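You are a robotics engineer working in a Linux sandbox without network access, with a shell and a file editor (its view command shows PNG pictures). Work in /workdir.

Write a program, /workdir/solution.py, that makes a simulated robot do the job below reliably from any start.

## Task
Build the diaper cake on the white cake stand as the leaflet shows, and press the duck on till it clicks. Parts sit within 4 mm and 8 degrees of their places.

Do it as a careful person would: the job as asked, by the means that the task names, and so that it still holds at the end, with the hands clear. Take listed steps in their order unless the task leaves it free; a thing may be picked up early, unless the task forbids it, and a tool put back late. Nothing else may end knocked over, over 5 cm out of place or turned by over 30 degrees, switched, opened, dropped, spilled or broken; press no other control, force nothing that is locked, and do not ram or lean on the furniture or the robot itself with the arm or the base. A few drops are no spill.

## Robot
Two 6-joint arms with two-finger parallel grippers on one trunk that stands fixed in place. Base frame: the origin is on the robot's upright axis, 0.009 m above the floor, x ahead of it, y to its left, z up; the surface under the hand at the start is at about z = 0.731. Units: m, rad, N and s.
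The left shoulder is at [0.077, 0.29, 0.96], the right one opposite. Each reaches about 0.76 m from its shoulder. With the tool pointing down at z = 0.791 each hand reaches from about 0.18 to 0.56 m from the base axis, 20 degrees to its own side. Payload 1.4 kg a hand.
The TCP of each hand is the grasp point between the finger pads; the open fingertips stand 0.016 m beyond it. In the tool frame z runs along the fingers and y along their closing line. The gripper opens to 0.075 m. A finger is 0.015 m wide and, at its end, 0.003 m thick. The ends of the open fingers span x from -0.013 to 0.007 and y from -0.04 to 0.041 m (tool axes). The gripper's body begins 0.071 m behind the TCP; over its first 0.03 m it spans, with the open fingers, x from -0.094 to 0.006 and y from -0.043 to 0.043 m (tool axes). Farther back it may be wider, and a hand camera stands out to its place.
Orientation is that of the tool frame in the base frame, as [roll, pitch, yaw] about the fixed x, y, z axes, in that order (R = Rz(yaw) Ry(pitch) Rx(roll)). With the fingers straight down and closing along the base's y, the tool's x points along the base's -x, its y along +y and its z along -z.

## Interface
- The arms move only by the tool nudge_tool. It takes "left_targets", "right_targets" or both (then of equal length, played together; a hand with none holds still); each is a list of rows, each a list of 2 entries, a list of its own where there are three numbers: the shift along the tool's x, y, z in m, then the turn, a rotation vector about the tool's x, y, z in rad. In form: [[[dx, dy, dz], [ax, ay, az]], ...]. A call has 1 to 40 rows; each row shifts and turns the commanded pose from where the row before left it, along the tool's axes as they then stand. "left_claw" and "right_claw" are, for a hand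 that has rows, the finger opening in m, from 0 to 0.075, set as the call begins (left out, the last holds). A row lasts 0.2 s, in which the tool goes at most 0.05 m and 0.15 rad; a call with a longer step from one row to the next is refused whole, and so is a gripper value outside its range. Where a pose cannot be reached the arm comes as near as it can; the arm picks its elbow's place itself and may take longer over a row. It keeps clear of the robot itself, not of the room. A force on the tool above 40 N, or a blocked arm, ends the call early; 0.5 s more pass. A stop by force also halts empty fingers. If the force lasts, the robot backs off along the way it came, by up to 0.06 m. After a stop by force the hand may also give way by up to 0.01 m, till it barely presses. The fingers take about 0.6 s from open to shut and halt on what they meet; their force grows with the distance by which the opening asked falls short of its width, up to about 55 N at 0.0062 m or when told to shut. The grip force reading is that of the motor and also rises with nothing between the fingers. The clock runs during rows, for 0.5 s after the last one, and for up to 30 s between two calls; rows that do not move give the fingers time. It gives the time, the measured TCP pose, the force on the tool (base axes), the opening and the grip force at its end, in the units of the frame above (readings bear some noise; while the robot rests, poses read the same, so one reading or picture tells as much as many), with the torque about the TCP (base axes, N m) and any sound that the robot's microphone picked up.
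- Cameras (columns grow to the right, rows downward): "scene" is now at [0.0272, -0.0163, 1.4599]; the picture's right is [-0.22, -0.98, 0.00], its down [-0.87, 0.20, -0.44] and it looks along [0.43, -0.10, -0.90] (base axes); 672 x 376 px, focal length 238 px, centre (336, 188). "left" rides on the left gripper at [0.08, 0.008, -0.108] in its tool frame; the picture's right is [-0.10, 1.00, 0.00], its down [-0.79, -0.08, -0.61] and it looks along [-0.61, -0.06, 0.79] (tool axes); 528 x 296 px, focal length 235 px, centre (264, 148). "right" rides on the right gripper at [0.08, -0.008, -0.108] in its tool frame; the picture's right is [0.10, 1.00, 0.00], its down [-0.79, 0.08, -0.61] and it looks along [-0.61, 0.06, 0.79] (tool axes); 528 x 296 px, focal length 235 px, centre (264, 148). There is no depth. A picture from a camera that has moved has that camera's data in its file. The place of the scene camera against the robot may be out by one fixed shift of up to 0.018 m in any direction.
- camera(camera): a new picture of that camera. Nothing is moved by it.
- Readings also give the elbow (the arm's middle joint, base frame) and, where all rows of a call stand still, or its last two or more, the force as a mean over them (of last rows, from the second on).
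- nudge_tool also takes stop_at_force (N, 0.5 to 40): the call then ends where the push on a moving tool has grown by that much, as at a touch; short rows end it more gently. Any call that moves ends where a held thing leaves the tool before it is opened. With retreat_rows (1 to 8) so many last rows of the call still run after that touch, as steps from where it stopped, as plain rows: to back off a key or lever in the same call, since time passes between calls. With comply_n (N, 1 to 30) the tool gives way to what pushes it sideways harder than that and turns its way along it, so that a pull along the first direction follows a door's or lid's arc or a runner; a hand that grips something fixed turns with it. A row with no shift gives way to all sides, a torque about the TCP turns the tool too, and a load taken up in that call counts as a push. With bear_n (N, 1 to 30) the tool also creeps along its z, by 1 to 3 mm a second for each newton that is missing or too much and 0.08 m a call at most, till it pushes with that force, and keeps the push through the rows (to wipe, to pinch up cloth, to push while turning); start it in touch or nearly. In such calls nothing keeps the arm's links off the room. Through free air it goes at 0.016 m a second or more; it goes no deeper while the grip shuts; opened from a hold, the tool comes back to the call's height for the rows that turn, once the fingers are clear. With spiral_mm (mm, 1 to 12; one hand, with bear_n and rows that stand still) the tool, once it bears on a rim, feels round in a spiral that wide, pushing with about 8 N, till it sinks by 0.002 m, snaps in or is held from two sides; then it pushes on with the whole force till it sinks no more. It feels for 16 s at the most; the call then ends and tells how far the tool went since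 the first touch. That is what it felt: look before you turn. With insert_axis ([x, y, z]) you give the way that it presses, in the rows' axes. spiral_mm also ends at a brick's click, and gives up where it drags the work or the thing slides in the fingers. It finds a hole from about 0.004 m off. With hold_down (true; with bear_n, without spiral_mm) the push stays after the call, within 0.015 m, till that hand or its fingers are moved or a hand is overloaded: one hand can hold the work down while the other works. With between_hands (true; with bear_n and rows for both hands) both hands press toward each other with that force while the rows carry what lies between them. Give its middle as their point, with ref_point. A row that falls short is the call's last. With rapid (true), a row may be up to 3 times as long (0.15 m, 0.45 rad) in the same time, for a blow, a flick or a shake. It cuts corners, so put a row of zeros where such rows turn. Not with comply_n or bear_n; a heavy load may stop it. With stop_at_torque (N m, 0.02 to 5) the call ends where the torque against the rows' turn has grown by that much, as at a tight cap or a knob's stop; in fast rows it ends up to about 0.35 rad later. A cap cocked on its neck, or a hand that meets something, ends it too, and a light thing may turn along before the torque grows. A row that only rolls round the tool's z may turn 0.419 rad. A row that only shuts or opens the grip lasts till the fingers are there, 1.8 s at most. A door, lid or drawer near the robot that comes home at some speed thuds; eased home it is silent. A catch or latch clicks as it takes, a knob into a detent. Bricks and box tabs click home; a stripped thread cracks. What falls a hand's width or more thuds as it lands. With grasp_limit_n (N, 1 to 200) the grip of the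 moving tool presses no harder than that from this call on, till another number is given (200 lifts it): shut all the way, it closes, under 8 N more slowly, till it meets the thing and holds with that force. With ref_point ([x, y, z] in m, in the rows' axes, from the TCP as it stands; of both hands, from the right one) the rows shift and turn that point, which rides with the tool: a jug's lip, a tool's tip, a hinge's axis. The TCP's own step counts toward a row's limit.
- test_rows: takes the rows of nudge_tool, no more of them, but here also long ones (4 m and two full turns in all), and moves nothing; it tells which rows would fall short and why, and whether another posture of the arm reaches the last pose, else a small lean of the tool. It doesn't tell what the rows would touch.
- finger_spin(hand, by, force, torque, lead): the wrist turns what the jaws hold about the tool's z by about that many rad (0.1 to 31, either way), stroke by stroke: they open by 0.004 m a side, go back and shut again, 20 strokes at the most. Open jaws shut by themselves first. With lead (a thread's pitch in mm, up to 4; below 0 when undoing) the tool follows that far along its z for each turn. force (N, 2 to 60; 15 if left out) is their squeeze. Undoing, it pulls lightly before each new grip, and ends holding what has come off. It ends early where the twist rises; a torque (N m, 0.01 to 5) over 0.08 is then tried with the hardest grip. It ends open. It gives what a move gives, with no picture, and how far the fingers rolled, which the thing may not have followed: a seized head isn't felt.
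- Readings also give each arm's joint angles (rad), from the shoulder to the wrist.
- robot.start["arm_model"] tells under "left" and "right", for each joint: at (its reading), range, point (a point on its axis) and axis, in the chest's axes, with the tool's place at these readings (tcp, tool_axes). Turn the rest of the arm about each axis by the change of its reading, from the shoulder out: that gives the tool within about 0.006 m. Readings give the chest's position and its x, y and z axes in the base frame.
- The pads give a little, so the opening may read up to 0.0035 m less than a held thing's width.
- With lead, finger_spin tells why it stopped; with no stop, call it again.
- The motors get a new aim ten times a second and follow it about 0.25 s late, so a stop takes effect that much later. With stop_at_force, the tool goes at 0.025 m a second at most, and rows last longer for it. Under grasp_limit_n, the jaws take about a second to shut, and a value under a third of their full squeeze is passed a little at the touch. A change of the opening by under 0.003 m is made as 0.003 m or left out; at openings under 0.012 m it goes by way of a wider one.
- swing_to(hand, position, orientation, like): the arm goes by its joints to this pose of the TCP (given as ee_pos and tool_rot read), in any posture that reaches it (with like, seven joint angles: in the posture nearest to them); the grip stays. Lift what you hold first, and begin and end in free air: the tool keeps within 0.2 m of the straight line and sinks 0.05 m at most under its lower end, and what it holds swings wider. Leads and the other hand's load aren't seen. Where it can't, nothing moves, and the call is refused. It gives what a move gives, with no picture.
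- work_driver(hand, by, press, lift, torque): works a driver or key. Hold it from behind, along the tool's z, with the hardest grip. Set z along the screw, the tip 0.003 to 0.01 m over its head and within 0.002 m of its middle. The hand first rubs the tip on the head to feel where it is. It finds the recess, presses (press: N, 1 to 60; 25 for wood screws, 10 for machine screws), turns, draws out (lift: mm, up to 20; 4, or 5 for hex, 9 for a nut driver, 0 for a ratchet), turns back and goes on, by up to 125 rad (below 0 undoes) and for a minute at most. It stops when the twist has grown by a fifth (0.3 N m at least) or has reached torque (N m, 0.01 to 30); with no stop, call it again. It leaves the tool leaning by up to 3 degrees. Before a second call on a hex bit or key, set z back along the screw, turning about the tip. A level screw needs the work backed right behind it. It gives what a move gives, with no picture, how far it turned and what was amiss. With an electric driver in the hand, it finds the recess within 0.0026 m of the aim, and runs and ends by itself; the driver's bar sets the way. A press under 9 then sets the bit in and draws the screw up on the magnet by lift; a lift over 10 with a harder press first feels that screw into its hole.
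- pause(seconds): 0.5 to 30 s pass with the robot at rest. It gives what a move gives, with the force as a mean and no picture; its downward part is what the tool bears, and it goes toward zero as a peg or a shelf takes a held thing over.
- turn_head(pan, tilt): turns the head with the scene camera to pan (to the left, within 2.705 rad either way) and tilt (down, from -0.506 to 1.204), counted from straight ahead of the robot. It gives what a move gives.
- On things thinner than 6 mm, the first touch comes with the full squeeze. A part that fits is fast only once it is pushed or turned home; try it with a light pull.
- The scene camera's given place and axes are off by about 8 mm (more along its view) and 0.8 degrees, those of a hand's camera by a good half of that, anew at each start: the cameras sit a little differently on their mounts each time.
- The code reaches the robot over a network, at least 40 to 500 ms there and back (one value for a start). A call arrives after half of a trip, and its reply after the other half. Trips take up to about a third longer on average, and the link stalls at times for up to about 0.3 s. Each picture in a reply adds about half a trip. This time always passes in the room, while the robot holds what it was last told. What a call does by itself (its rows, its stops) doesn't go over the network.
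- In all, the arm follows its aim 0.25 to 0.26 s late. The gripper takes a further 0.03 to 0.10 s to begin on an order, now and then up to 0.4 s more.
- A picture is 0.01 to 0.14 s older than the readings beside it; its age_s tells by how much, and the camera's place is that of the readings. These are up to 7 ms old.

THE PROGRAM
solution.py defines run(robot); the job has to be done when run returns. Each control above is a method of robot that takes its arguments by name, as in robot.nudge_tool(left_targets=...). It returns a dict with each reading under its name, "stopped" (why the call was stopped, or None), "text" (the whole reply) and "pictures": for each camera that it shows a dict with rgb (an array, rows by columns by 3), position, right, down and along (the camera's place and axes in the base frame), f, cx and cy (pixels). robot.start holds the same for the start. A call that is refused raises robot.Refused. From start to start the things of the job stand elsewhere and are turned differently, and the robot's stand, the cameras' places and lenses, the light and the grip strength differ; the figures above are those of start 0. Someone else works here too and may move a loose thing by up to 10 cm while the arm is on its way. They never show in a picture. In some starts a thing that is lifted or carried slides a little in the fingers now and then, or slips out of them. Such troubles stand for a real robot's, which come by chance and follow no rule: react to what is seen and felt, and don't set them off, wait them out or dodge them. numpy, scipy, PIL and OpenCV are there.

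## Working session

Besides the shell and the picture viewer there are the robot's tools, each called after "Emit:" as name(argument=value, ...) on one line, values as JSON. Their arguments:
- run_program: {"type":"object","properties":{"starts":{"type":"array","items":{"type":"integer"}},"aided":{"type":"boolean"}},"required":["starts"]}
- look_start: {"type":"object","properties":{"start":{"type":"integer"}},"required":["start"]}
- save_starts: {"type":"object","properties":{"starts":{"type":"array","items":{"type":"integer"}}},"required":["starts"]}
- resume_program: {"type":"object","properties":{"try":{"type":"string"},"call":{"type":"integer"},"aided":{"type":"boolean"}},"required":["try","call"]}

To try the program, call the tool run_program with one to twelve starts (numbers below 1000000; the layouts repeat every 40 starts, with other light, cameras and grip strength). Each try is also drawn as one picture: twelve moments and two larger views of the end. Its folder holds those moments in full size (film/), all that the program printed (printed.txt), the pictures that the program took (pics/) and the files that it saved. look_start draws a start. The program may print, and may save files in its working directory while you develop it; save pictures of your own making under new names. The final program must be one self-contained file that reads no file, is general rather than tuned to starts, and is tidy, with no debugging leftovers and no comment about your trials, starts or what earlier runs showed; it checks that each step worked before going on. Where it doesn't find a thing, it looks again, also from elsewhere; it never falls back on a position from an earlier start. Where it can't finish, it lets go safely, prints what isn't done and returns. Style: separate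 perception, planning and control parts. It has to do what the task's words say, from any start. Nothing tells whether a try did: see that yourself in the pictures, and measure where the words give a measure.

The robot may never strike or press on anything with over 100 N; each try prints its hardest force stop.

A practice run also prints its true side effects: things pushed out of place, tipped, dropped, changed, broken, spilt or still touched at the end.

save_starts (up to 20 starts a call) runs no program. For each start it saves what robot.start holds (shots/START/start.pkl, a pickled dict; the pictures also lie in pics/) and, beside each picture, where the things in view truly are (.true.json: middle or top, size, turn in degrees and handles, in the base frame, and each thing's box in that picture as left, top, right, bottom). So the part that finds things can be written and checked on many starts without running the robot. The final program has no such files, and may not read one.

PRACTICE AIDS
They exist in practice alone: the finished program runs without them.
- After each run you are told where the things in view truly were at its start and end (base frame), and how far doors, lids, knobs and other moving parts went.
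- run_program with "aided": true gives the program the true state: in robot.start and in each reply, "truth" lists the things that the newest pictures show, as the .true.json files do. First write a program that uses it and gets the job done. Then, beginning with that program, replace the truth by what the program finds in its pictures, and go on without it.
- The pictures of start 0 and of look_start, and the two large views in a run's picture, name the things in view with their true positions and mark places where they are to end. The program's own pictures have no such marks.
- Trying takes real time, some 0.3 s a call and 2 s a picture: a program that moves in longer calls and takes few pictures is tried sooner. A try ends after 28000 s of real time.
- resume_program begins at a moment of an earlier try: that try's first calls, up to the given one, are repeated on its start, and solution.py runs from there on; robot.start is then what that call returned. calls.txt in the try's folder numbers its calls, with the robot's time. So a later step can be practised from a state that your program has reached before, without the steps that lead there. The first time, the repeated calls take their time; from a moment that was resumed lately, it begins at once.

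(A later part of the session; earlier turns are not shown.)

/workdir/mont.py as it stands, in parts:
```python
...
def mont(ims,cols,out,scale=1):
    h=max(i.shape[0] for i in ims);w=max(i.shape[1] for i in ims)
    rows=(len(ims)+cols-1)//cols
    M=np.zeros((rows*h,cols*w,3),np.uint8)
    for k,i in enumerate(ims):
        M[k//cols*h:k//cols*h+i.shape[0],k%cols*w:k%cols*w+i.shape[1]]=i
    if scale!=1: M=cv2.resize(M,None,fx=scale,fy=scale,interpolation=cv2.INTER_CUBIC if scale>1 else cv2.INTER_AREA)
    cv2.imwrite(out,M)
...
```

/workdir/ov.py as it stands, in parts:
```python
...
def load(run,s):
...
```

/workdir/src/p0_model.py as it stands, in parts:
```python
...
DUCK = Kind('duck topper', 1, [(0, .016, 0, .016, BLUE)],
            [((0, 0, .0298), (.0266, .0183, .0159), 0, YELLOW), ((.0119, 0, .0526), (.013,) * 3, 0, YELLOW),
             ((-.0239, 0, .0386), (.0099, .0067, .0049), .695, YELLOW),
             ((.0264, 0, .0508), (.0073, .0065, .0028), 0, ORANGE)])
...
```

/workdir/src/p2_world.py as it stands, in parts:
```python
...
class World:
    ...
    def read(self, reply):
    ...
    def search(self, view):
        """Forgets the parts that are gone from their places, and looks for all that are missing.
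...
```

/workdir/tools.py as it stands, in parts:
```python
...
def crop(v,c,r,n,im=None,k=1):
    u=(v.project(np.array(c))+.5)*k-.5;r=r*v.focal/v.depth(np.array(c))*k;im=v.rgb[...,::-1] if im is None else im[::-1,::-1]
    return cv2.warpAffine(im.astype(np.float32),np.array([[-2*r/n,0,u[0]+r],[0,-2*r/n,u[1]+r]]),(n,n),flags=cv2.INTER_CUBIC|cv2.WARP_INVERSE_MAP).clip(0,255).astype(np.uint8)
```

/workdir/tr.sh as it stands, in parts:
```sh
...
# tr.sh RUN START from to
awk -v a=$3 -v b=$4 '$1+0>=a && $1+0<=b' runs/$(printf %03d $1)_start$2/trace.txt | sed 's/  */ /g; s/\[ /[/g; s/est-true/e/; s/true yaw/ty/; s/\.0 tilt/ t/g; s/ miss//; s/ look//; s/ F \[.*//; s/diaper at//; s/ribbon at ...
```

```bash
cd /workdir && for r in 25 26; do for d in runs/0${r}_start*; do n=${d##*start}; echo -n "$r $n: "; awk '/PICK.*duck/{f=1} f&&/look.*duck t/{a[i++]=$0} /RELEASED.*duck/{}; f&&/grip \(np/{print a[i-2]; print "       " a[i-1]; f=0}' $d/trace.txt | sed 's/  */ /g; s/\[ /[/g; s/est-true/e/; s/true yaw.*//; s/duck t at//; s/ look//' | cut -c1-130 | tail -2; done; done
```

```text
25 101: 832 left all 224 0.94 part 53 0.92  [-0.3 0. 234.3] yaw 49 tilt 0.2 e [-0.3 -1. 0.3] 
 833 right all 95 0.87 part 19 0.74  [-0.8 -0.1 234.2] yaw 49 tilt 0.5 e [-0.8 -1.1 0.2] 
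25 102: 814 left all 130 0.96 part 60 0.93  [0.6 -0.4 234.8] yaw 36 tilt 0.2 e [-0.4 -0.4 -0.2] 
 815 right all 106 0.92 part 31 0.90  [0.2 -0.1 234.5] yaw 36 tilt 0.4 e [-0.8 -0.1 -0.5] 
25 104: 707 right all 233 0.95 part 44 0.89  [0.6 0.5 233.4] yaw 138 tilt 0.8 e [0.6 -1.5 -0.6] 
 708 left all 93 0.95 part 12 1.00  [0.4 0.3 232.9] yaw 138 tilt 0.9 e [0.4 -1.7 -1.1] 
25 109: 727 right all 222 0.82 part 55 0.96  [-0.1 -0.1 232.9] yaw 71 tilt 1.0 e [-0.1 -1.1 -0.1] 
 728 left all 133 0.80 part 44 0.70  [-0.4 -0. 232.4] yaw 71 tilt 1.0 e [-0.4 -1. -0.6] 
25 81: 785 right all 196 0.85 part 49 0.98  [0.7 0.2 233.9] yaw 157 tilt 1.3 e [1.7 -0.8 -0.1] 
 786 left all 87 0.98 part 22 1.00  [0.6 0.2 233.7] yaw 157 tilt 1.4 e [1.6 -0.8 -0.3] 
25 82: 599 right all 207 0.84 part 53 0.89  [-0.1 1. 234.4] yaw 137 tilt 1.2 e [-0.1 -1. -0.6] 
 600 left all 78 0.90 part 15 1.00  [0. 0.9 234.3] yaw 137 tilt 1.3 e [0. -1.1 -0.7] 
25 83: 662 right all 192 0.90 part 56 0.96  [0.2 0.1 232.8] yaw 72 tilt 0.7 e [0.2 -0.9 -1.2] 
 663 left all 109 0.93 part 35 0.86  [0.1 0.3 232.6] yaw 72 tilt 0.7 e [0.1 -0.7 -1.4] 
25 89: 614 right all 151 0.85 part 85 0.94  [-1. 1.2 235.4] yaw 43 tilt 1.0 e [-2. 0.2 1.4] 
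 615 left all 125 0.93 part 11 0.64  [-0.9 1.1 235. ] yaw 43 tilt 1.0 e [-1.9 0.1 1. ] 
25 91: 673 right all 154 0.83 part 46 0.96  [0.1 0.5 233.4] yaw 142 tilt 1.3 e [0.1 -1.5 -0.6] 
 674 left all 89 0.90 part 24 0.83  [0.2 0.6 233.3] yaw 142 tilt 1.5 e [0.2 -1.4 -0.7] 
25 92: 616 right all 171 0.98 part 40 0.97  [-0.3 -0. 233.1] yaw 135 tilt 0.6 e [0.7 -1. -0.9] 
 617 left all 241 0.93 part 12 0.83  [-0.2 -0. 232.9] yaw 135 tilt 0.7 e [0.8 -1. -1.1] 
25 93: 662 right all 150 0.87 part 86 0.97  [-0.6 1. 234. ] yaw 47 tilt 0.2 e [-1.6 1. 0. ] 
 663 left all 70 0.90 part 10 0.90  [-0.4 0.9 233.6] yaw 47 tilt 0.2 e [-1.4 0.9 -0.4] 
25 94: 26 103: 663 right all 177 0.92 part 49 0.98  [0.2 -0. 232.8] yaw 136 tilt 5.2 e [0.2 -2. -2.2] 
 664 left all 235 0.95 part 17 1.00  [1.7 1.1 234.5] yaw 136 tilt 4.8 e [1.7 -0.9 -0.5] 
26 105: 735 right all 176 0.84 part 40 0.88  [-0.5 0.4 233.6] yaw 137 tilt 1.0 e [-0.5 -1.6 -1.4] 
 736 left all 251 0.94 part 29 0.93  [-0.7 0.4 233.7] yaw 137 tilt 1.3 e [-0.7 -1.6 -1.3] 
26 134: 716 right all 166 0.87 part 34 0.91  [0.9 1.8 234.5] yaw 127 tilt 0.9 e [-0.1 -0.2 -0.5] 
 717 left all 268 0.92 part 42 0.81  [-0.2 1.5 233.9] yaw 127 tilt 1.0 e [-1.2 -0.5 -1.1] 
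26 84: 742 right all 192 0.94 part 52 0.96  [-0.1 0.1 233.3] yaw 147 tilt 0.6 e [-0.1 0.1 -0.7] 
 743 left all 100 0.92 part 13 1.00  [0. 0.1 233.4] yaw 147 tilt 0.4 e [0. 0.1 -0.6] 
26 86: 832 right all 181 0.77 part 50 0.96  [0.4 -0.7 233.2] yaw 139 tilt 0.7 e [1.4 -0.7 0.2] 
 833 left all 80 0.93 part 24 1.00  [0.6 -0.7 233.3] yaw 139 tilt 0.7 e [1.6 -0.7 0.3] 
26 88: 700 left all 138 0.99 part 22 0.91  [2.4 -1.8 232. ] yaw 34 tilt 3.9 e [0.4 -1.8 -3. ] 
 701 right all 88 0.88 part 23 0.78  [2.2 -3.7 233.6] yaw 37 tilt 6.0 e [0.2 -3.7 -1.4] 
26 90: 870 right all 188 0.78 part 49 0.96  [0.2 -0.4 233.8] yaw 145 tilt 0.2 e [1.2 -1.4 -1.2] 
 871 left all 96 0.95 part 14 1.00  [0.1 -0.2 234. ] yaw 145 tilt 0.2 e [1.1 -1.2 -1. ] 
26 95: 684 right all 153 0.84 part 34 0.94  [-0. -0. 233.5] yaw 146 tilt 0.6 e [1. -1. -0.5] 
 685 left all 70 0.96 part 13 0.92  [0.2 -0.3 233.3] yaw 146 tilt 0.7 e [1.2 -1.3 -0.7] 
26 96: 944 left all 153 0.97 part 43 0.93  [-0.2 0.7 235.4] yaw 38 tilt 0.3 e [-1.2 -1.3 -0.6] 
 945 right all 96 0.98 part 25 1.00  [-0.1 0.6 235.4] yaw 38 tilt 0.2 e [-1.1 -1.4 -0.6] 
26 97: 731 right all 142 0.85 part 83 1.00  [-0.6 0.2 235.8] yaw -156 tilt 0.4 e [3.4 -1.8 -7.2] 
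 732 left all 263 0.93 part 15 0.13  [-0.3 -0.1 236.5] yaw -156 tilt 0.5 e [3.7 -2.1 -6.5] 
26 98: 745 right all 199 0.96 part 51 0.94  [0.3 0. 233.4] yaw 132 tilt 0.8 e [1.3 -1. -0.6] 
 746 left all 101 0.96 part 24 1.00  [0.2 -0.5 232.8] yaw 132 tilt 1.0 e [1.2 -1.5 -1.2] 
26 99: 724 right all 229 0.99 part 48 1.00  [0.2 0.7 234.9] yaw 51 tilt 0.6 e [0.2 -0.3 -0.1] 
 725 left all 180 0.94 part 26 0.81  [-0.4 0.7 234.7] yaw 51 tilt 0.6 e [-0.4 -0.3 -0.3] 
```

```bash
cd /workdir && ls *.py | tr '\n' ' '; echo; cat mock.py; cat ov.py; grep -n "VAGUE\|TAN" src/p0_model.py src/p2_world.py; grep -n "hidden\|\.shows(" src/p2_world.py src/p3_plan.py src/p5_job.py; cat e7.py
```

```text
aim.py bowdata.py bowdata2.py build.py core.py dbg.py duckdata.py e1.py e2.py e3.py e4.py e5.py e6.py e7.py e8.py e9.py ed.py lg.py lib1.py mock.py mont.py ov.py replay.py score.py solution.py t_14.py t_b62.py t_body.py t_body2.py t_bow.py t_bow0.py t_bow2.py t_bow3.py t_bow4.py t_bow5.py t_bow6.py t_bw.py t_c42.py t_cal.py t_col.py t_col2.py t_det.py t_det2.py t_det3.py t_det4.py t_det5.py t_det6.py t_det7.py t_dg.py t_dim.py t_dist.py t_duck.py t_duck2.py t_dy.py t_el.py t_est.py t_ev.py t_ev2.py t_h.py t_j.py t_jam.py t_k.py t_lag.py t_last.py t_mv.py t_p.py t_pb.py t_plan.py t_pr.py t_push.py t_r2.py t_r30.py t_res.py t_ring.py t_ring2.py t_rk.py t_sc.py t_seat.py t_slot.py t_sp.py t_st.py t_stuck.py t_take.py t_take2.py tab2.py tools.py tt.py vis1.py zd.py zz.py 
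from tools import *
from tab2 import things
class Still:
    Refused=KeyError
    def __init__(s,n): s.start=pickle.load(open(f'shots/{n}/start.pkl','rb'))
    def camera(s,camera): return s.start
def mock(n):
    w=World(Still(n));v=w.picture('scene');w.room=v.room=Room(v)
    for t in things(n):
        if t['name'] in KN:
            k=KN[t['name']];p=[q for q in w.missing if q.kind is k][0];p.put(shift(*t['centre'][:2])@turn(Z,t['yaw']*DEG)@(DUCK_LYING if k is DUCK else np.eye(4)),on_table(.003))
    w.fit(v,8);w.room.map_clutter(w.shapes())
    for h,a in w.arms.items(): a.joints=park_joints(h)
    return w
def restored(run,n,i):
    from ov import load
    get,L,log=load(run,n);v,sh,T=get(i);w=mock(n)
    for p in w.parts: p.lose()
    for k,P in sh: [q for q in w.missing if q.kind is k][0].put(P)
    if v.name=='scene': w.room=Room(v);w.room.map_clutter(w.shapes())
    return w,v
def state(run,n,i):
    class U(pickle.Unpickler):
        def persistent_load(s,k): return None if k=='robot' else KN.get(k) or globals()[k]
    return U(open(f'/workdir/runs/{run:03d}_start{n}/state{i}.pkl','rb')).load()
"""ov.py RUN START cols k idx...: overlays of logged looks"""
from tools import *
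import json,glob
BAL={};ROOM={}
def load(run,s):
    d=glob.glob(f'runs/{int(run):03d}_start{s}')[0];log,looks=pickle.load(open(d+'/log.pkl','rb'));L={}
    for i,name,pose,hid,shapes,truth in looks: L[i]=(name,pose,hid,shapes,truth)
    files=dict(zip([i+1 for i,l in enumerate(log) if l[0]=='camera'][::-1],sorted(glob.glob(d+'/pics/*.png'),key=lambda f:int(f.split('/')[-1].split('_')[0]))[::-1]))
    def get(i):
        name,pose,hid,shapes,truth=L[i];f=files[i][:-4];j=json.load(open(f+'.json'))
        rgb=cv2.imread(f+'.png')[...,::-1]
        v=View(dict(rgb=rgb,f=j.get('f',j.get('focal_px')),cx=rgb.shape[1]/2,cy=rgb.shape[0]/2,right=[1,0,0],down=[0,1,0],along=[0,0,1],position=[0,0,0]),name,BAL.setdefault((d,name),np.zeros(2)),ROOM.get(d))
        v.pose=pose;v.hidden=np.unpackbits(hid)[:v.hidden.size].reshape(v.hidden.shape)
        return v,[(KN[n],p) for n,p in shapes],truth
    for i in sorted(L)[4::-1]: v,sh,_=get(i)
    ROOM[d]=Room(v);ROOM[d].map_clutter(sh)
    return get,L,log
if __name__=='__main__':
    get,L,log=load(*sys.argv[1:3]);ims=[]
    for i in map(int,sys.argv[5:]):
        v,sh,T=get(i);im=draw(v,sh,float(sys.argv[4]));cv2.putText(im,str(i),(5,20),0,.6,(0,0,255),2);ims.append(im)
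    mont.mont(ims,int(sys.argv[3]),'v/a.png')
src/p0_model.py:205:WOOD, WHITE, BLUE, YELLOW, ORANGE, TAN, VAGUE = range(7)
src/p0_model.py:213:    and eggs (centre, half axes, tilt about y, colour). VAGUE pieces give no outline."""
src/p0_model.py:238:STAND = Kind('cake stand', 1, [(0, .0999, .001, .014, WHITE), (0, .097, .014, PLATE_TOP, WHITE),
src/p0_model.py:240:                               (0, .0276, DISC_TOP, .0578, TAN), (0, .025, .0578, HUB_TOP, VAGUE),
src/p0_model.py:241:                               (0, .008, HUB_TOP, DOWEL_TOP, TAN), (0, .0049, DOWEL_TOP, .2087, TAN)])
src/p0_model.py:245:DIAPER = Kind('diaper roll', 7, [(0, ROLL_RADIUS, 0, .0843, WHITE), (ROLL_RADIUS, .0212, .0398, .0436, TAN)],
src/p0_model.py:253:KINDS = (STAND, BAND, TIER, DUCK, TERRY, DIAPER)
src/p2_world.py:8:    if kind is STAND:
src/p2_world.py:225:        if self.of(STAND) and part.lost_at and length((pose - part.lost_at.pose)[:3, 3]) < .8 * part.kind.radius:
src/p2_world.py:228:        if self.of(STAND) and part.kind in RINGS and length(pose[:3, 3] - self.stand.pose[:3, 3]) < STAND.radius + part.kind.radius:
src/p2_world.py:234:        if not seat or not self.of(STAND) or any(other.seat is seat for other in self.parts):
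src/p2_world.py:240:        return length(spots - self.stand.middle[:2]) < WORK_AREA if self.of(STAND) else length(spots) < np.inf
src/p2_world.py:245:        return spots[length(spots - self.stand.middle[:2]) > STAND.radius + .01] if self.of(STAND) else spots
src/p2_world.py:42:    usable = (view.hidden == 0) & ~covered(view, known)
src/p2_world.py:79:    mask = np.zeros(view.hidden.shape, np.uint8)
src/p2_world.py:114:        strange = (self.wood == 0) & (view.hidden == 0) & ~ndimage.binary_dilation(covered(view, shapes), iterations=2)
src/p2_world.py:120:        seen = view.shows(view.project(self.floor))
src/p5_job.py:322:        """Brings a ring whose bow is hidden nearer, and turns it. Tells whether there was a way."""
_init = Failed.__init__
B = []
def dump():
    class P(pickle.Pickler):
        def persistent_id(s, o):
            if o is REC: return 'robot'
            if isinstance(o, Kind): return o.name
            if isinstance(o, type) and globals().get(o.__name__) is o: return o.__name__
    if len(B) < 5:
        B.append(0)
        with open(f'state{len(REC.log)}.pkl', 'wb') as f: P(f).dump(B[0])
Failed.__init__ = lambda s, *a: (say('FAILED', *a), dump(), _init(s, *a))[2]
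hook(Builder, 'inspect', after=lambda b, o, p: p.kind not in ROLLS and say('BOW', p.oriented, state(b.world, p)))
hook(Builder, 'release', after=lambda b, o, arm, part, seat, c: say('RELEASED', f'misfit {seat.misfit(part):.2f}', state(b.world, part)))
_work = Builder.work
def work(b):
    try: _work(b)
    except Failed: raise
    except Exception: say('FAILED', traceback.format_exc()); raise
Builder.work = work
MOST_SETBACKS = 7
def run(robot):
    robot = Recorder(robot)
    B.append(Builder(robot)); B[0].build()
    robot.camera(camera='scene')
    robot.save()
```

```bash
cd /workdir && sed -n 95,261p src/p0_model.py
```

```text
def round_angles(count):
    return np.arange(count) * 2 * np.pi / count


def circle(radius, z, angles):
    return np.stack(np.broadcast_arrays(radius * np.cos(angles), radius * np.sin(angles), z), -1)


def grid(*axes):
    return np.stack(np.meshgrid(*axes, indexing='ij'), -1).reshape(-1, len(axes)).astype(float)


def pointing(yaw, pitch):
    """Tool orientation with a level closing line; pitch swings the fingers from down to ahead."""
    return turn(Z, yaw) @ turn(Y, np.pi - pitch)


# ---- The arms ----

TABLE_HEIGHT = 0.738  # nominal; the cameras find the true one
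JOINT_AXES = (Z, Y, Y, Y, X, Z)
LINKS = shift(*np.array([[.02, 0, 0], [0, 0, .264], [-.06, 0, .245], [0, 0, .074], [0, 0, 0],
                         [.044, 0, .1663]]).T)
JOINT_LOW = np.array([-2.0, -1.5, 0.34, -1.53, -1.5, -2.05])
JOINT_HIGH = np.array([2.0, 2.05, 3.0, 1.53, 1.5, 2.05])
WIDE_OPEN = 0.075


def link_frames(joints):
    """The frames of the six joints and of the tool, from the shoulder."""
    frames, pose = [], np.eye(4)
    for i, axis in enumerate(JOINT_AXES):
        frames.append(pose @ turn(axis, joints[..., i]))
        pose = frames[-1] @ LINKS[i]
    return np.stack(frames + [pose], -3)


def solve_joints(tool):
    """Joint angles for tool poses given from the shoulder; too far a pose gives a straight elbow."""
    wrist = (tool @ inverse(LINKS[5]))[..., :3, 3]
    swing = heading(wrist)
    local = turn(Z, -swing) @ tool
    slope = np.arctan2(local[..., 0, 2], local[..., 2, 2]) % (2 * np.pi)
    out = length(wrist[..., :2]) - LINKS[0, X, 3] - LINKS[3, Z, 3] * np.sin(slope)
    up = wrist[..., 2] - LINKS[3, Z, 3] * np.cos(slope)
    upper, fore = length(LINKS[1:3, :3, 3])
    bend = np.arccos(np.clip((out ** 2 + up ** 2 - upper ** 2 - fore ** 2) / (2 * upper * fore), -1, 1))
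    shoulder = np.arctan2(out, up) - np.arctan2(fore * np.sin(bend), upper + fore * np.cos(bend))
    elbow = bend - np.arctan2(LINKS[2, X, 3], LINKS[2, Z, 3])
    return np.stack([swing, shoulder, elbow, slope - shoulder - elbow,
                     np.arcsin(np.clip(-local[..., 1, 2], -1, 1)),
                     np.arctan2(local[..., 1, 0], local[..., 1, 1])], -1)


def joint_room(joints):
    """How far the nearest joint is from its limit; negative beyond it. A nearly straight elbow
    counts by the little reach that it has left."""
    room = np.minimum(joints - JOINT_LOW, JOINT_HIGH - joints).min(-1)
    bend = joints[..., 2] - JOINT_LOW[2]
    return np.minimum(room, .45 * bend * (abs(bend) + .25))


def ball_row(start, end, radius, count):
    return np.c_[np.linspace(start, end, count), np.full(count, radius)]


def finger_balls():
    """One finger as balls (x, y, z, radius) in the tool frame, with its pad at y = 0."""
    rows = []
    for z in (.0145, .011, .007, .003, -.002, -.007, -.013, -.019, -.026, -.034, -.043, -.053):
        radius = np.interp(z, (-.055, -.046, -.014, .013), (.0233, .0195, .0065, .003)) / 2
        back = np.interp(z, (-.058, -.044, .0134, .016), (-.085, -.0573, -.009, -.005)) + radius
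        front = .0072 - radius
        count = int((front - back) / max(.005, radius)) + 2
        rows.append(ball_row((back, radius, z), (front, radius, z), radius, count))
    corners = [[.004, .0205, -.055, .004], [.0045, .0168, -.046, .0035], [.0045, .0105, -.03, .003]]
    return np.vstack(rows + [corners, ball_row((-.082, .019, -.057), (-.052, .018, -.052), .009, 4)])


FINGER_BALLS = finger_balls()
PALM_BALLS = np.vstack([ball_row((x, -.031, -.075), (x, .031, -.075), .014, 5)
                        for x in np.linspace(-.082, -.006, 6)])
CAMERA_BALLS = np.vstack([ball_row((-.01, 0, -.118), (.07, 0, -.118), .008, 9),
                          ball_row((.087, -.008, -.118), (.087, .008, -.118), .016, 2)])
MOTOR_BALLS = np.vstack([ball_row((-.044, 0, -.11), (-.044, 0, -.185), .034, 4),
                         ball_row((-.086, -.012, -.103), (-.086, .012, -.103), .02, 2)])
LINK_BALLS = {1: ball_row((0, 0, .1), (0, 0, .264), .042, 5),
              2: ball_row((-.06, 0, .01), (-.06, 0, .245), .036, 7),
              3: ball_row((-.065, 0, .02), (-.065, 0, .074), .038, 2)}
SHELF_BALLS = grid(np.linspace(-.08, .155, 20), np.linspace(-.432, .432, 40), [-.094], [.004])  # z from the shoulders


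def body_distance(points):
    """How far points are from the robot's shelf, shoulders and mast, beyond the room it keeps there."""
    x, y, z = points[..., X], abs(points[..., Y]), points[..., Z]
    shelf = length(np.maximum(np.stack([x - .145, y - .42, z - .1], -1), 0)) - .026
    shoulder = np.hypot(np.maximum(np.hypot(x - .06, y - .3) - .05, 0), np.maximum(z - .22, 0)) - .028
    return np.minimum(np.minimum(shelf, shoulder), np.hypot(x + .02, y) - .105)


def hand_pieces(gap):
    """The hand as groups of balls in the tool frame: two fingers, palm, motor, camera."""
    finger = FINGER_BALLS + [0, gap / 2, 0, 0]
    return [finger, finger * [1, -1, 1, 1], PALM_BALLS, MOTOR_BALLS, CAMERA_BALLS]


# ---- The parts ----

WOOD, WHITE, BLUE, YELLOW, ORANGE, TAN, VAGUE = range(7)
PLATE_TOP, DISC_TOP, HUB_TOP, DOWEL_TOP, PEG_TOP = 0.016, 0.021, 0.066, 0.197, 0.210
ROLL_RADIUS, ROLL_HEIGHT = 0.021, 0.085
TIER_FLOOR = 0.004


class Kind:
    """A part's shape: tubes (inner radius, outer radius, bottom, top, colour) about its z axis
    and eggs (centre, half axes, tilt about y, colour). VAGUE pieces give no outline."""

    def __init__(self, name, count, tubes, eggs=(), roughness=0.0003, rounding=0.0):
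        self.name, self.count, self.tubes = name, count, tubes
        self.roughness, self.rounding = roughness, rounding
        self.eggs = [(shift(*centre) @ turn(Y, tilt), np.array(half), colour)
                     for centre, half, tilt, colour in eggs]
        self.radius = max([tube[1] for tube in tubes] + [abs(c[X]) + h[X] for c, h, _, _ in eggs])
        self.height = max([tube[3] for tube in tubes] + [c[Z] + h[Z] for c, h, _, _ in eggs])
        self.size = np.hypot(self.radius, self.height / 2)

    def distance(self, points):
        """Signed distance from the shape of points given in its frame."""
        across, up = np.hypot(points[..., X], points[..., Y]), points[..., Z]
        nearest = np.full(up.shape, np.inf)
        for inner, outer, bottom, top, _ in self.tubes:
            a = np.maximum(across - outer, inner - across) if inner else across - outer
            b = np.maximum(up - top, bottom - up)
            nearest = np.minimum(nearest, np.where((a > 0) & (b > 0), np.hypot(a, b), np.maximum(a, b)))
        for frame, half, _ in self.eggs:
            unit = carry(inverse(frame), points) / half + 1e-9
            nearest = np.minimum(nearest, length(unit) * (length(unit) - 1) / length(unit / half))
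        return nearest


STAND = Kind('cake stand', 1, [(0, .0999, .001, .014, WHITE), (0, .097, .014, PLATE_TOP, WHITE),
                               (0, .07, PLATE_TOP, DISC_TOP, WHITE),
                               (0, .0276, DISC_TOP, .0578, TAN), (0, .025, .0578, HUB_TOP, VAGUE),
                               (0, .008, HUB_TOP, DOWEL_TOP, TAN), (0, .0049, DOWEL_TOP, .2087, TAN)])
BAND = Kind('ribbon band', 1, [(.0728, .0757, 0, .0457, WHITE), (.0757, .0759, .0048, .04, BLUE)])
TIER = Kind('cake tier', 1, [(.0085, .0602, .001, TIER_FLOOR, WHITE), (.0538, .0566, TIER_FLOOR, .0433, WHITE),
                             (.0566, .0568, .0079, .0391, BLUE)])
DIAPER = Kind('diaper roll', 7, [(0, ROLL_RADIUS, 0, .0843, WHITE), (ROLL_RADIUS, .0212, .0398, .0436, TAN)],
              roughness=0.0005, rounding=0.0038)
TERRY = Kind('terry roll', 4, [(0, ROLL_RADIUS, 0, .0843, YELLOW), (ROLL_RADIUS, .0212, .0396, .0439, WHITE)],
             roughness=0.0005, rounding=0.0038)
DUCK = Kind('duck topper', 1, [(0, .016, 0, .016, BLUE)],
            [((0, 0, .0298), (.0266, .0183, .0159), 0, YELLOW), ((.0119, 0, .0526), (.013,) * 3, 0, YELLOW),
             ((-.0239, 0, .0386), (.0099, .0067, .0049), .695, YELLOW),
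             ((.0264, 0, .0508), (.0073, .0065, .0028), 0, ORANGE)])
KINDS = (STAND, BAND, TIER, DUCK, TERRY, DIAPER)
ROLLS, RINGS, PEGGED = (DIAPER, TERRY), (BAND, TIER), (TIER, DUCK)
BOW = -90 * DEG  # where a ring has its bow, in its own frame
# A bow's half width, how far it stands out, the height of its middle and the half height of its ends.
BOW_SIZES = {BAND: (.02575, .003, .02575, .008), TIER: (.0192, .00225, .0265, .006)}

# How things rest on the table when they are not upright.
DUCK_LYING = shift(0, .029, .026) @ turn(Y, -4.6 * DEG) @ turn(X, 106 * DEG)
ROLL_LYING = shift(-ROLL_HEIGHT / 2, 0, ROLL_RADIUS) @ turn(Y, 90 * DEG)
```

```bash
cd /workdir && cat replay.py; cat tools.py; cat build.py; sed -n 1,130p src/p2_world.py
```

```text
"""replay(run, start, upto): the Builder of a logged try, as it stood after that many calls (uses the try's own code)"""
import pickle,glob,json,cv2,numpy as np,importlib.util,os,sys
class End(BaseException): pass
class Play:
    class Refused(Exception): pass
    def __init__(s,d,upto):
        s.log=pickle.load(open(d+'/log.pkl','rb'))[0];s.i=0;s.upto=upto
        s.files=dict(zip([i for i,l in enumerate(s.log) if l[0]=='camera'][::-1],sorted(glob.glob(d+'/pics/*.png'),key=lambda f:int(f.split('/')[-1].split('_')[0]))[::-1]))
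        s.start=pickle.load(open(d+'/start.pkl' if os.path.exists(d+'/start.pkl') else f"/workdir/shots/{d.split('start')[-1]}/start.pkl",'rb'))
    def __getattr__(s,name):
        def call(**kw):
            if s.i>=s.upto: raise End
            while name=='camera' and s.log[s.i][0]!='camera': s.i+=1;s.world.read(s.log[s.i-1][2])
            if name!='camera' and s.log[s.i][0]=='camera': return s.last
            out=dict(s.log[s.i][2])
            if name=='camera':
                assert kw==s.log[s.i][1],(s.i,kw,s.log[s.i][1])
                f=s.files[s.i][:-4];j=json.load(open(f+'.json'));p=dict(s.start['pictures'][kw['camera']]);p['rgb']=cv2.imread(f+'.png')[...,::-1];out['pictures']={kw['camera']:p}
            else: s.last=out
            s.i+=1;return out
        return call
def replay(run,start,upto,code=None):
    d=glob.glob(f'/workdir/runs/{run:03d}_start{start}')[0]
    src=open(code or d+'/solution.py').read().split('import pickle, time, traceback')[0]
    import types;m=types.ModuleType('old');sys.modules['old']=m;exec(src,m.__dict__)
    r=Play(d,upto);b=m.Builder(r);r.world=b.world
    try: b.build()
    except End: pass
    return m,b
from core import *
import pickle,time,sys,mont
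np.set_printoptions(precision=2,suppress=True,linewidth=200)
def draw(v,shapes,k=2,flip=None):
    im=v.rgb[...,::-1].copy();im[v.hidden>0]*=[1,.8,1]
    im=cv2.resize(im.astype(np.uint8),None,fx=k,fy=k,interpolation=cv2.INTER_CUBIC);E=Edges(v,shapes)
    if len(E.owner):
      t,ok=E.find(np.full(len(E.owner),2.5))
      for u,g,b in zip(E.pixels,ok&(abs(t)<1.3),E.bold): cv2.circle(im,tuple(np.round((u+.5)*k-.5).astype(int)),1,((0,200,0) if b else (255,150,0)) if g else (0,0,255),-1)
    return im if v.name=='scene' else im[::-1,::-1].copy()
def truth_of(log,T=None):
    T={} if T is None else T
    for n,kw,o in log:
        for t in o.get('truth') or []: T[t['name'],tuple(t['centre'])]=t
    return list(T.values())
def compare(w,T):
    A=[];B=[]
    for p in w.parts:
        c=np.array([t['centre'][:2] for t in T if t['name']==p.kind.name]);A.append(p.middle[:2]);B.append(c[length(c-A[-1]).argmin()])
    A,B=np.array(A)@[1,1j],np.array(B)@[1,1j];k=np.array([p.kind is not DUCK for p in w.parts])&(abs(A-B)<.06)
    a,b=A-A[k].mean(),B-B[k].mean();r=np.vdot(a[k],b[k])/np.vdot(a[k],a[k]);return abs(a*r-b)*1e3,abs(r)
class Replay:
    def __init__(s,f): s.start,s.log=pickle.load(open(f,'rb'))
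    def camera(s,camera): return s.cur
def replay_cal(s,run='010'):
    R=Replay(f'runs/{run}_start{s}/log.pkl');w=World(R);T=truth_of(R.log);shots={h:[] for h in SIDES};V=[]
    for n,kw,o in R.log:
        if n=='nudge_tool':
            w.read(o);h='left' if 'left_targets' in kw else 'right';w.arms[h].slack=o['slack'];continue
        R.cur=o;c=kw['camera']
        if c=='scene': w.survey();V.append(w.room.view)
        elif not w.parts:
            shots[c].append((View(o['pictures'][c]),w.arms[c].gap))
            if len(shots[c])==2: w.arms[c].mount=fit_mount(w.arms[c].mount,shots[c])
        else: V.append(w.look(c)[0])
    return w,V,T
KN={k.name:k for k in KINDS}
def closeups(s,run='012'):
    R=Replay(f'runs/{run}_start{s}/log.pkl');out,P=pickle.load(open(f'runs/{run}_start{s}/out.pkl','rb'));V=[]
    for i,pose,hid in out:
        c=R.log[i][1]['camera'];v=View(R.log[i][2]['pictures'][c],c);v.pose=pose;v.hidden=hid;V.append(v)
    return V,[(KN[n],p) for n,p in P],truth_of(R.log)
def crop(v,c,r,n,im=None,k=1):
    u=(v.project(np.array(c))+.5)*k-.5;r=r*v.focal/v.depth(np.array(c))*k;im=v.rgb[...,::-1] if im is None else im[::-1,::-1]
    return cv2.warpAffine(im.astype(np.float32),np.array([[-2*r/n,0,u[0]+r],[0,-2*r/n,u[1]+r]]),(n,n),flags=cv2.INTER_CUBIC|cv2.WARP_INVERSE_MAP).clip(0,255).astype(np.uint8)
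"""build.py [debug file ...]: concatenates src/p*.py (+ debug parts) into solution.py; always writes core.py"""
import sys,glob
code=''.join(open(f).read() for f in sorted(glob.glob('/workdir/src/p*.py')))
open('/workdir/core.py','w').write(code)
if len(sys.argv)>1:
    open('/workdir/solution.py','w').write(code+''.join('\n\n'+open(f).read() for f in sys.argv[1:] if f!='final'))


def templates(kind):
    """For each way in which the kind rests on the table, the usual one first: its pose there,
    the yaws to try (counted from the line of sight), groups of points with the colour that they
    show, and groups of points just outside it."""
    whole, near = round_angles(16), np.pi + np.linspace(-1, 1, 7)
    if kind is STAND:
        inside = [(circle(.09, PLATE_TOP, whole[2:-1]), WHITE), (circle(.05, DISC_TOP, near), WHITE),
                  (grid([0], [-.014, 0, .014], [.025, .045]), WOOD)]
        return [(np.eye(4), [0], inside, np.split(circle(.114, PLATE_TOP / 2, whole), 2))]
    if kind in RINGS:
        radius = kind.tubes[-1][1]
        inside = [(np.vstack([circle(radius, z, near) for z in (.016, .03)]), BLUE),
                  (circle(radius - .003, .035, near + np.pi), WHITE)]
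        outside = np.vstack([circle(kind.radius + .01, 0, near), circle(radius + .012, kind.height, near + np.pi)])
        return [(np.eye(4), [0], inside, [outside, circle(kind.radius + .01, .01, whole[[4, 5, 11, 12]])])]
    if kind is DUCK:
        inside = [(grid([-.015, 0, .015], [0], [.031]), YELLOW), (grid([.008, .016], [0], [.054]), YELLOW)]
        profile = np.array([[x, 0, z] for x, z in ((.025, .002), (-.025, .002), (0, -.016), (.042, .03),
                                                   (-.044, .025), (-.016, .064), (.014, .078))])
        socket = (grid([-.006, 0, .006], [0], [.004]), BLUE)
        return ([(rest, round_angles(24), inside + [socket], [profile, profile])
                 for rest in (DUCK_LYING, mirrored(DUCK_LYING))]
                + [(np.eye(4), round_angles(24), inside, np.split(circle(.045, .03, whole), 2))])
    colour = kind.tubes[0][4]
    upright = (np.eye(4), [0], [(np.vstack([circle(.018, z, near[1::2]) for z in (.01, .022)]), colour),
                                (np.vstack([grid([0], [-.013, .013], [.066, .08]), [[.013, 0, .083]]]), colour)],
               [np.vstack([grid([0], [y], [0, .03, .06, .08]), [[.02, y * .7, .085], [.03, 0, .085]]])
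                for y in (-.028, .028)] + [circle(.03, 0, near[::3])])
    lying = (ROLL_LYING, np.arange(90, 270, 15) * DEG,
             [(grid([0], [-.012, .012], [z, z + .022]), colour) for z in (.008, .055)],
             [grid([0], [y], [.01, .042, .075]) for y in (-.036, .036)]
             + [grid([0], [-.014, .014], [z]) for z in (-.024, .109)])
    return [upright, lying]


def detect(view, kind, template, spots, known):
    """The best (score, pose) of the template on the table near these spots, with the pixels of the
    known shapes left out."""
    rest, yaws, inside, outside = template
    usable = (view.hidden == 0) & ~covered(view, known)

    def likeness(poses, points, colour, unseen):
        row, column = view.index(view.project(carry(poses, points)))
        return np.where(usable[row, column], view.colours[row, column, colour], unseen).mean(1)

    def scores(places):
        poses = shift(*places[:, :2].T) @ turn(Z, heading(places[:, :2] - view.eye[:2]) + places[:, 2]) @ rest
        within = [likeness(poses, points, colour, .25) for points, colour in inside]
        around = [.25 + .75 * likeness(poses, points, WOOD, .7) - .25 * likeness(poses, points, inside[0][1], 0)
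                  for points in outside]
        return np.prod(within, 0) * np.sqrt(np.prod(np.maximum(around, 0), 0)), poses

    def explained(pose):
        """How much of its colours a pose accounts for, less what it wrongly covers."""
        in_sight, area, matching, _ = presence(view, (kind, pose), known)
        return area * in_sight * (matching - .5)

    if len(yaws) > 1:
        row, column = view.index(view.project(np.c_[spots, np.full(len(spots), ROLL_RADIUS)]))
        spots = spots[usable[row, column] & (view.colours[row, column, inside[0][1]] > .5)]
    if not len(spots):
        return 0.0, np.eye(4)
    places = np.c_[np.repeat(spots, len(yaws), 0), np.tile(yaws, len(spots))]
    places = places[np.argsort(-scores(places)[0])[:30]]
    fine = grid(np.linspace(-.004, .004, 5), np.linspace(-.004, .004, 5), [0])
    total, poses = scores((places[:, None] + fine).reshape(-1, 3))
    tops = total.reshape(len(places), -1).argmax(1) + len(fine) * np.arange(len(places))
    rivals = []
    for top in tops[total[tops] >= (.55 if len(yaws) > 1 else 1) * total.max()]:
        alike = (abs(total - total[top]) <= .07 * total[top]) & (length((poses - poses[top]).reshape(-1, 16)) < .01)
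        rivals.append(shift(*poses[alike, :3, 3].mean(0) - poses[top, :3, 3]) @ poses[top])
    return total.max(), max(rivals, key=explained)


def covered(view, shapes):
    """Which pixels the shapes cover, each taken as its convex pieces."""
    mask = np.zeros(view.hidden.shape, np.uint8)
    for kind, pose in shapes:
        clouds = [np.vstack([circle(outer, z, round_angles(24)) for z in (bottom, top)])
                  for _, outer, bottom, top, _ in kind.tubes]
        ball = grid(*[[-1, -.35, .35, 1]] * 3)
        clouds += [carry(frame, ball / length(ball)[:, None] * half) for frame, half, _ in kind.eggs]
        for cloud in clouds:
            if view.depth(carry(pose, cloud)).min() > .02:
                cv2.fillConvexPoly(mask, cv2.convexHull(np.rint(view.project(carry(pose, cloud))).astype(np.int32)), 1)
    return cv2.dilate(mask, np.ones((3, 3), np.uint8)) > 0


class Room:
    """The table and all that is not a part, as the scene camera sees them."""
    CELL = 0.01
    LOW, HIGH = np.array([-.2, -1, 0]), np.array([1.1, 1, .7])
    CLUTTER_HEIGHT = 0.28

    def __init__(self, view):
        self.view = view
        self.wood = cv2.morphologyEx((view.colours[..., WOOD] > .6).astype(np.uint8), cv2.MORPH_OPEN, np.ones((3, 3)))
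        _, labels, stats, _ = cv2.connectedComponentsWithStats(self.wood)
        large = (labels > 0) & (stats[labels, cv2.CC_STAT_AREA] > 1500)
        hull = cv2.fillConvexPoly(np.zeros_like(self.wood), cv2.convexHull(np.argwhere(large)[:, ::-1].astype(np.int32)), 1)
        self.axes = [np.arange(low, high, self.CELL) for low, high in zip(self.LOW, self.HIGH)]
        self.floor = grid(*self.axes[:2], [0]).reshape(len(self.axes[X]), -1, 3)
        self.table = hull[view.index(view.project(self.floor))] > 0
        self.table &= (abs(view.project(self.floor) - view.centre) < view.centre).all(-1)
        self.spots = self.floor[self.table][:, :2]
        self.inland = ndimage.distance_transform_edt(self.table, self.CELL)  # how far the table's edge is
        self.bare, self.field, self.free = self.table, None, None

    def map_clutter(self, shapes):
        """Takes whatever on the table is neither wood nor a part to be as tall as the view allows."""
        view = self.view
        strange = (self.wood == 0) & (view.hidden == 0) & ~ndimage.binary_dilation(covered(view, shapes), iterations=2)
        strange = ndimage.binary_closing(ndimage.binary_opening(strange, np.ones((5, 5))), np.ones((9, 9)))
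        cells = grid(*self.axes).reshape(self.floor.shape[:2] + (-1, 3))
        solid = np.logical_and.accumulate(strange[view.index(view.project(cells))], 2)
        solid &= (self.table & (body_distance(self.floor) > .02))[..., None] & (cells[..., Z] < self.CLUTTER_HEIGHT)
        self.field = ndimage.distance_transform_edt(~solid, self.CELL).astype(np.float32) - self.CELL / 2
        seen = view.shows(view.project(self.floor))
        self.bare = self.table & ~solid[..., 0]
        self.free = ndimage.distance_transform_edt(self.bare & seen, self.CELL)[self.table]

    def cells(self, points):
        cell = np.rint((points - self.LOW) / self.CELL).clip(0, [len(axis) - 1 for axis in self.axes]).astype(int)
        return cell[..., X], cell[..., Y], cell[..., Z]

    def distance(self, points):
        return self.field[self.cells(points)]
```

Emit:
save_starts(starts=[84,86,88,90,95,96,97,98,99,103,105,134])

```text
shots/84: start.pkl, pics/000_scene.true.json, pics/000_right.true.json, pics/000_left.true.json
shots/86: start.pkl, pics/000_scene.true.json, pics/000_right.true.json, pics/000_left.true.json
shots/88: start.pkl, pics/000_scene.true.json, pics/000_right.true.json, pics/000_left.true.json
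shots/90: start.pkl, pics/000_scene.true.json, pics/000_right.true.json, pics/000_left.true.json
shots/95: start.pkl, pics/000_scene.true.json, pics/000_right.true.json, pics/000_left.true.json
shots/96: start.pkl, pics/000_scene.true.json, pics/000_right.true.json, pics/000_left.true.json
shots/97: start.pkl, pics/000_scene.true.json, pics/000_right.true.json, pics/000_left.true.json
shots/98: start.pkl, pics/000_scene.true.json, pics/000_right.true.json, pics/000_left.true.json
shots/99: start.pkl, pics/000_scene.true.json, pics/000_right.true.json, pics/000_left.true.json
shots/103: start.pkl, pics/000_scene.true.json, pics/000_right.true.json, pics/000_left.true.json
shots/105: start.pkl, pics/000_scene.true.json, pics/000_right.true.json, pics/000_left.true.json
shots/134: start.pkl, pics/000_scene.true.json, pics/000_right.true.json, pics/000_left.true.json
```

```bash
cd /workdir && cat > t_dv.py <<'E'
from ov import *
import re
ims=[]
for run,ss in ((26,[84,86,88,90,95,96,97,98,99,103,105,134]),):
  for s in ss:
    get,L,log=load(run,s);tr=open(f'runs/{run:03d}_start{s}/trace.txt').read()
    i0=int(re.search(r'(\d+) PLACE cake \[  0.    0.  200',tr)[1]);ks=[k for k in sorted(L) if k>i0]
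    for k in [k for k in sorted(L) if k<i0][-14:]: get(k)
    v,sh,T=get(ks[4]);d=[p for k,p in sh if k is DUCK][0]
    c=d[:3,3]+[0,0,.015]
    a=crop(v,c,.065,230);pal=np.array([[40,90,140],[255,255,255],[255,80,0],[0,255,255],[0,0,255]])
    b=crop(v,c,.065,230,im=(v.colours[...,:5]@pal)[::-1,::-1]);cv2.putText(a,str(s),(5,20),0,.6,(0,0,255),2);ims+=[a,b]
mont.mont(ims,8,'v/a.png')
E
python t_dv.py
```

```text
(no output)
```

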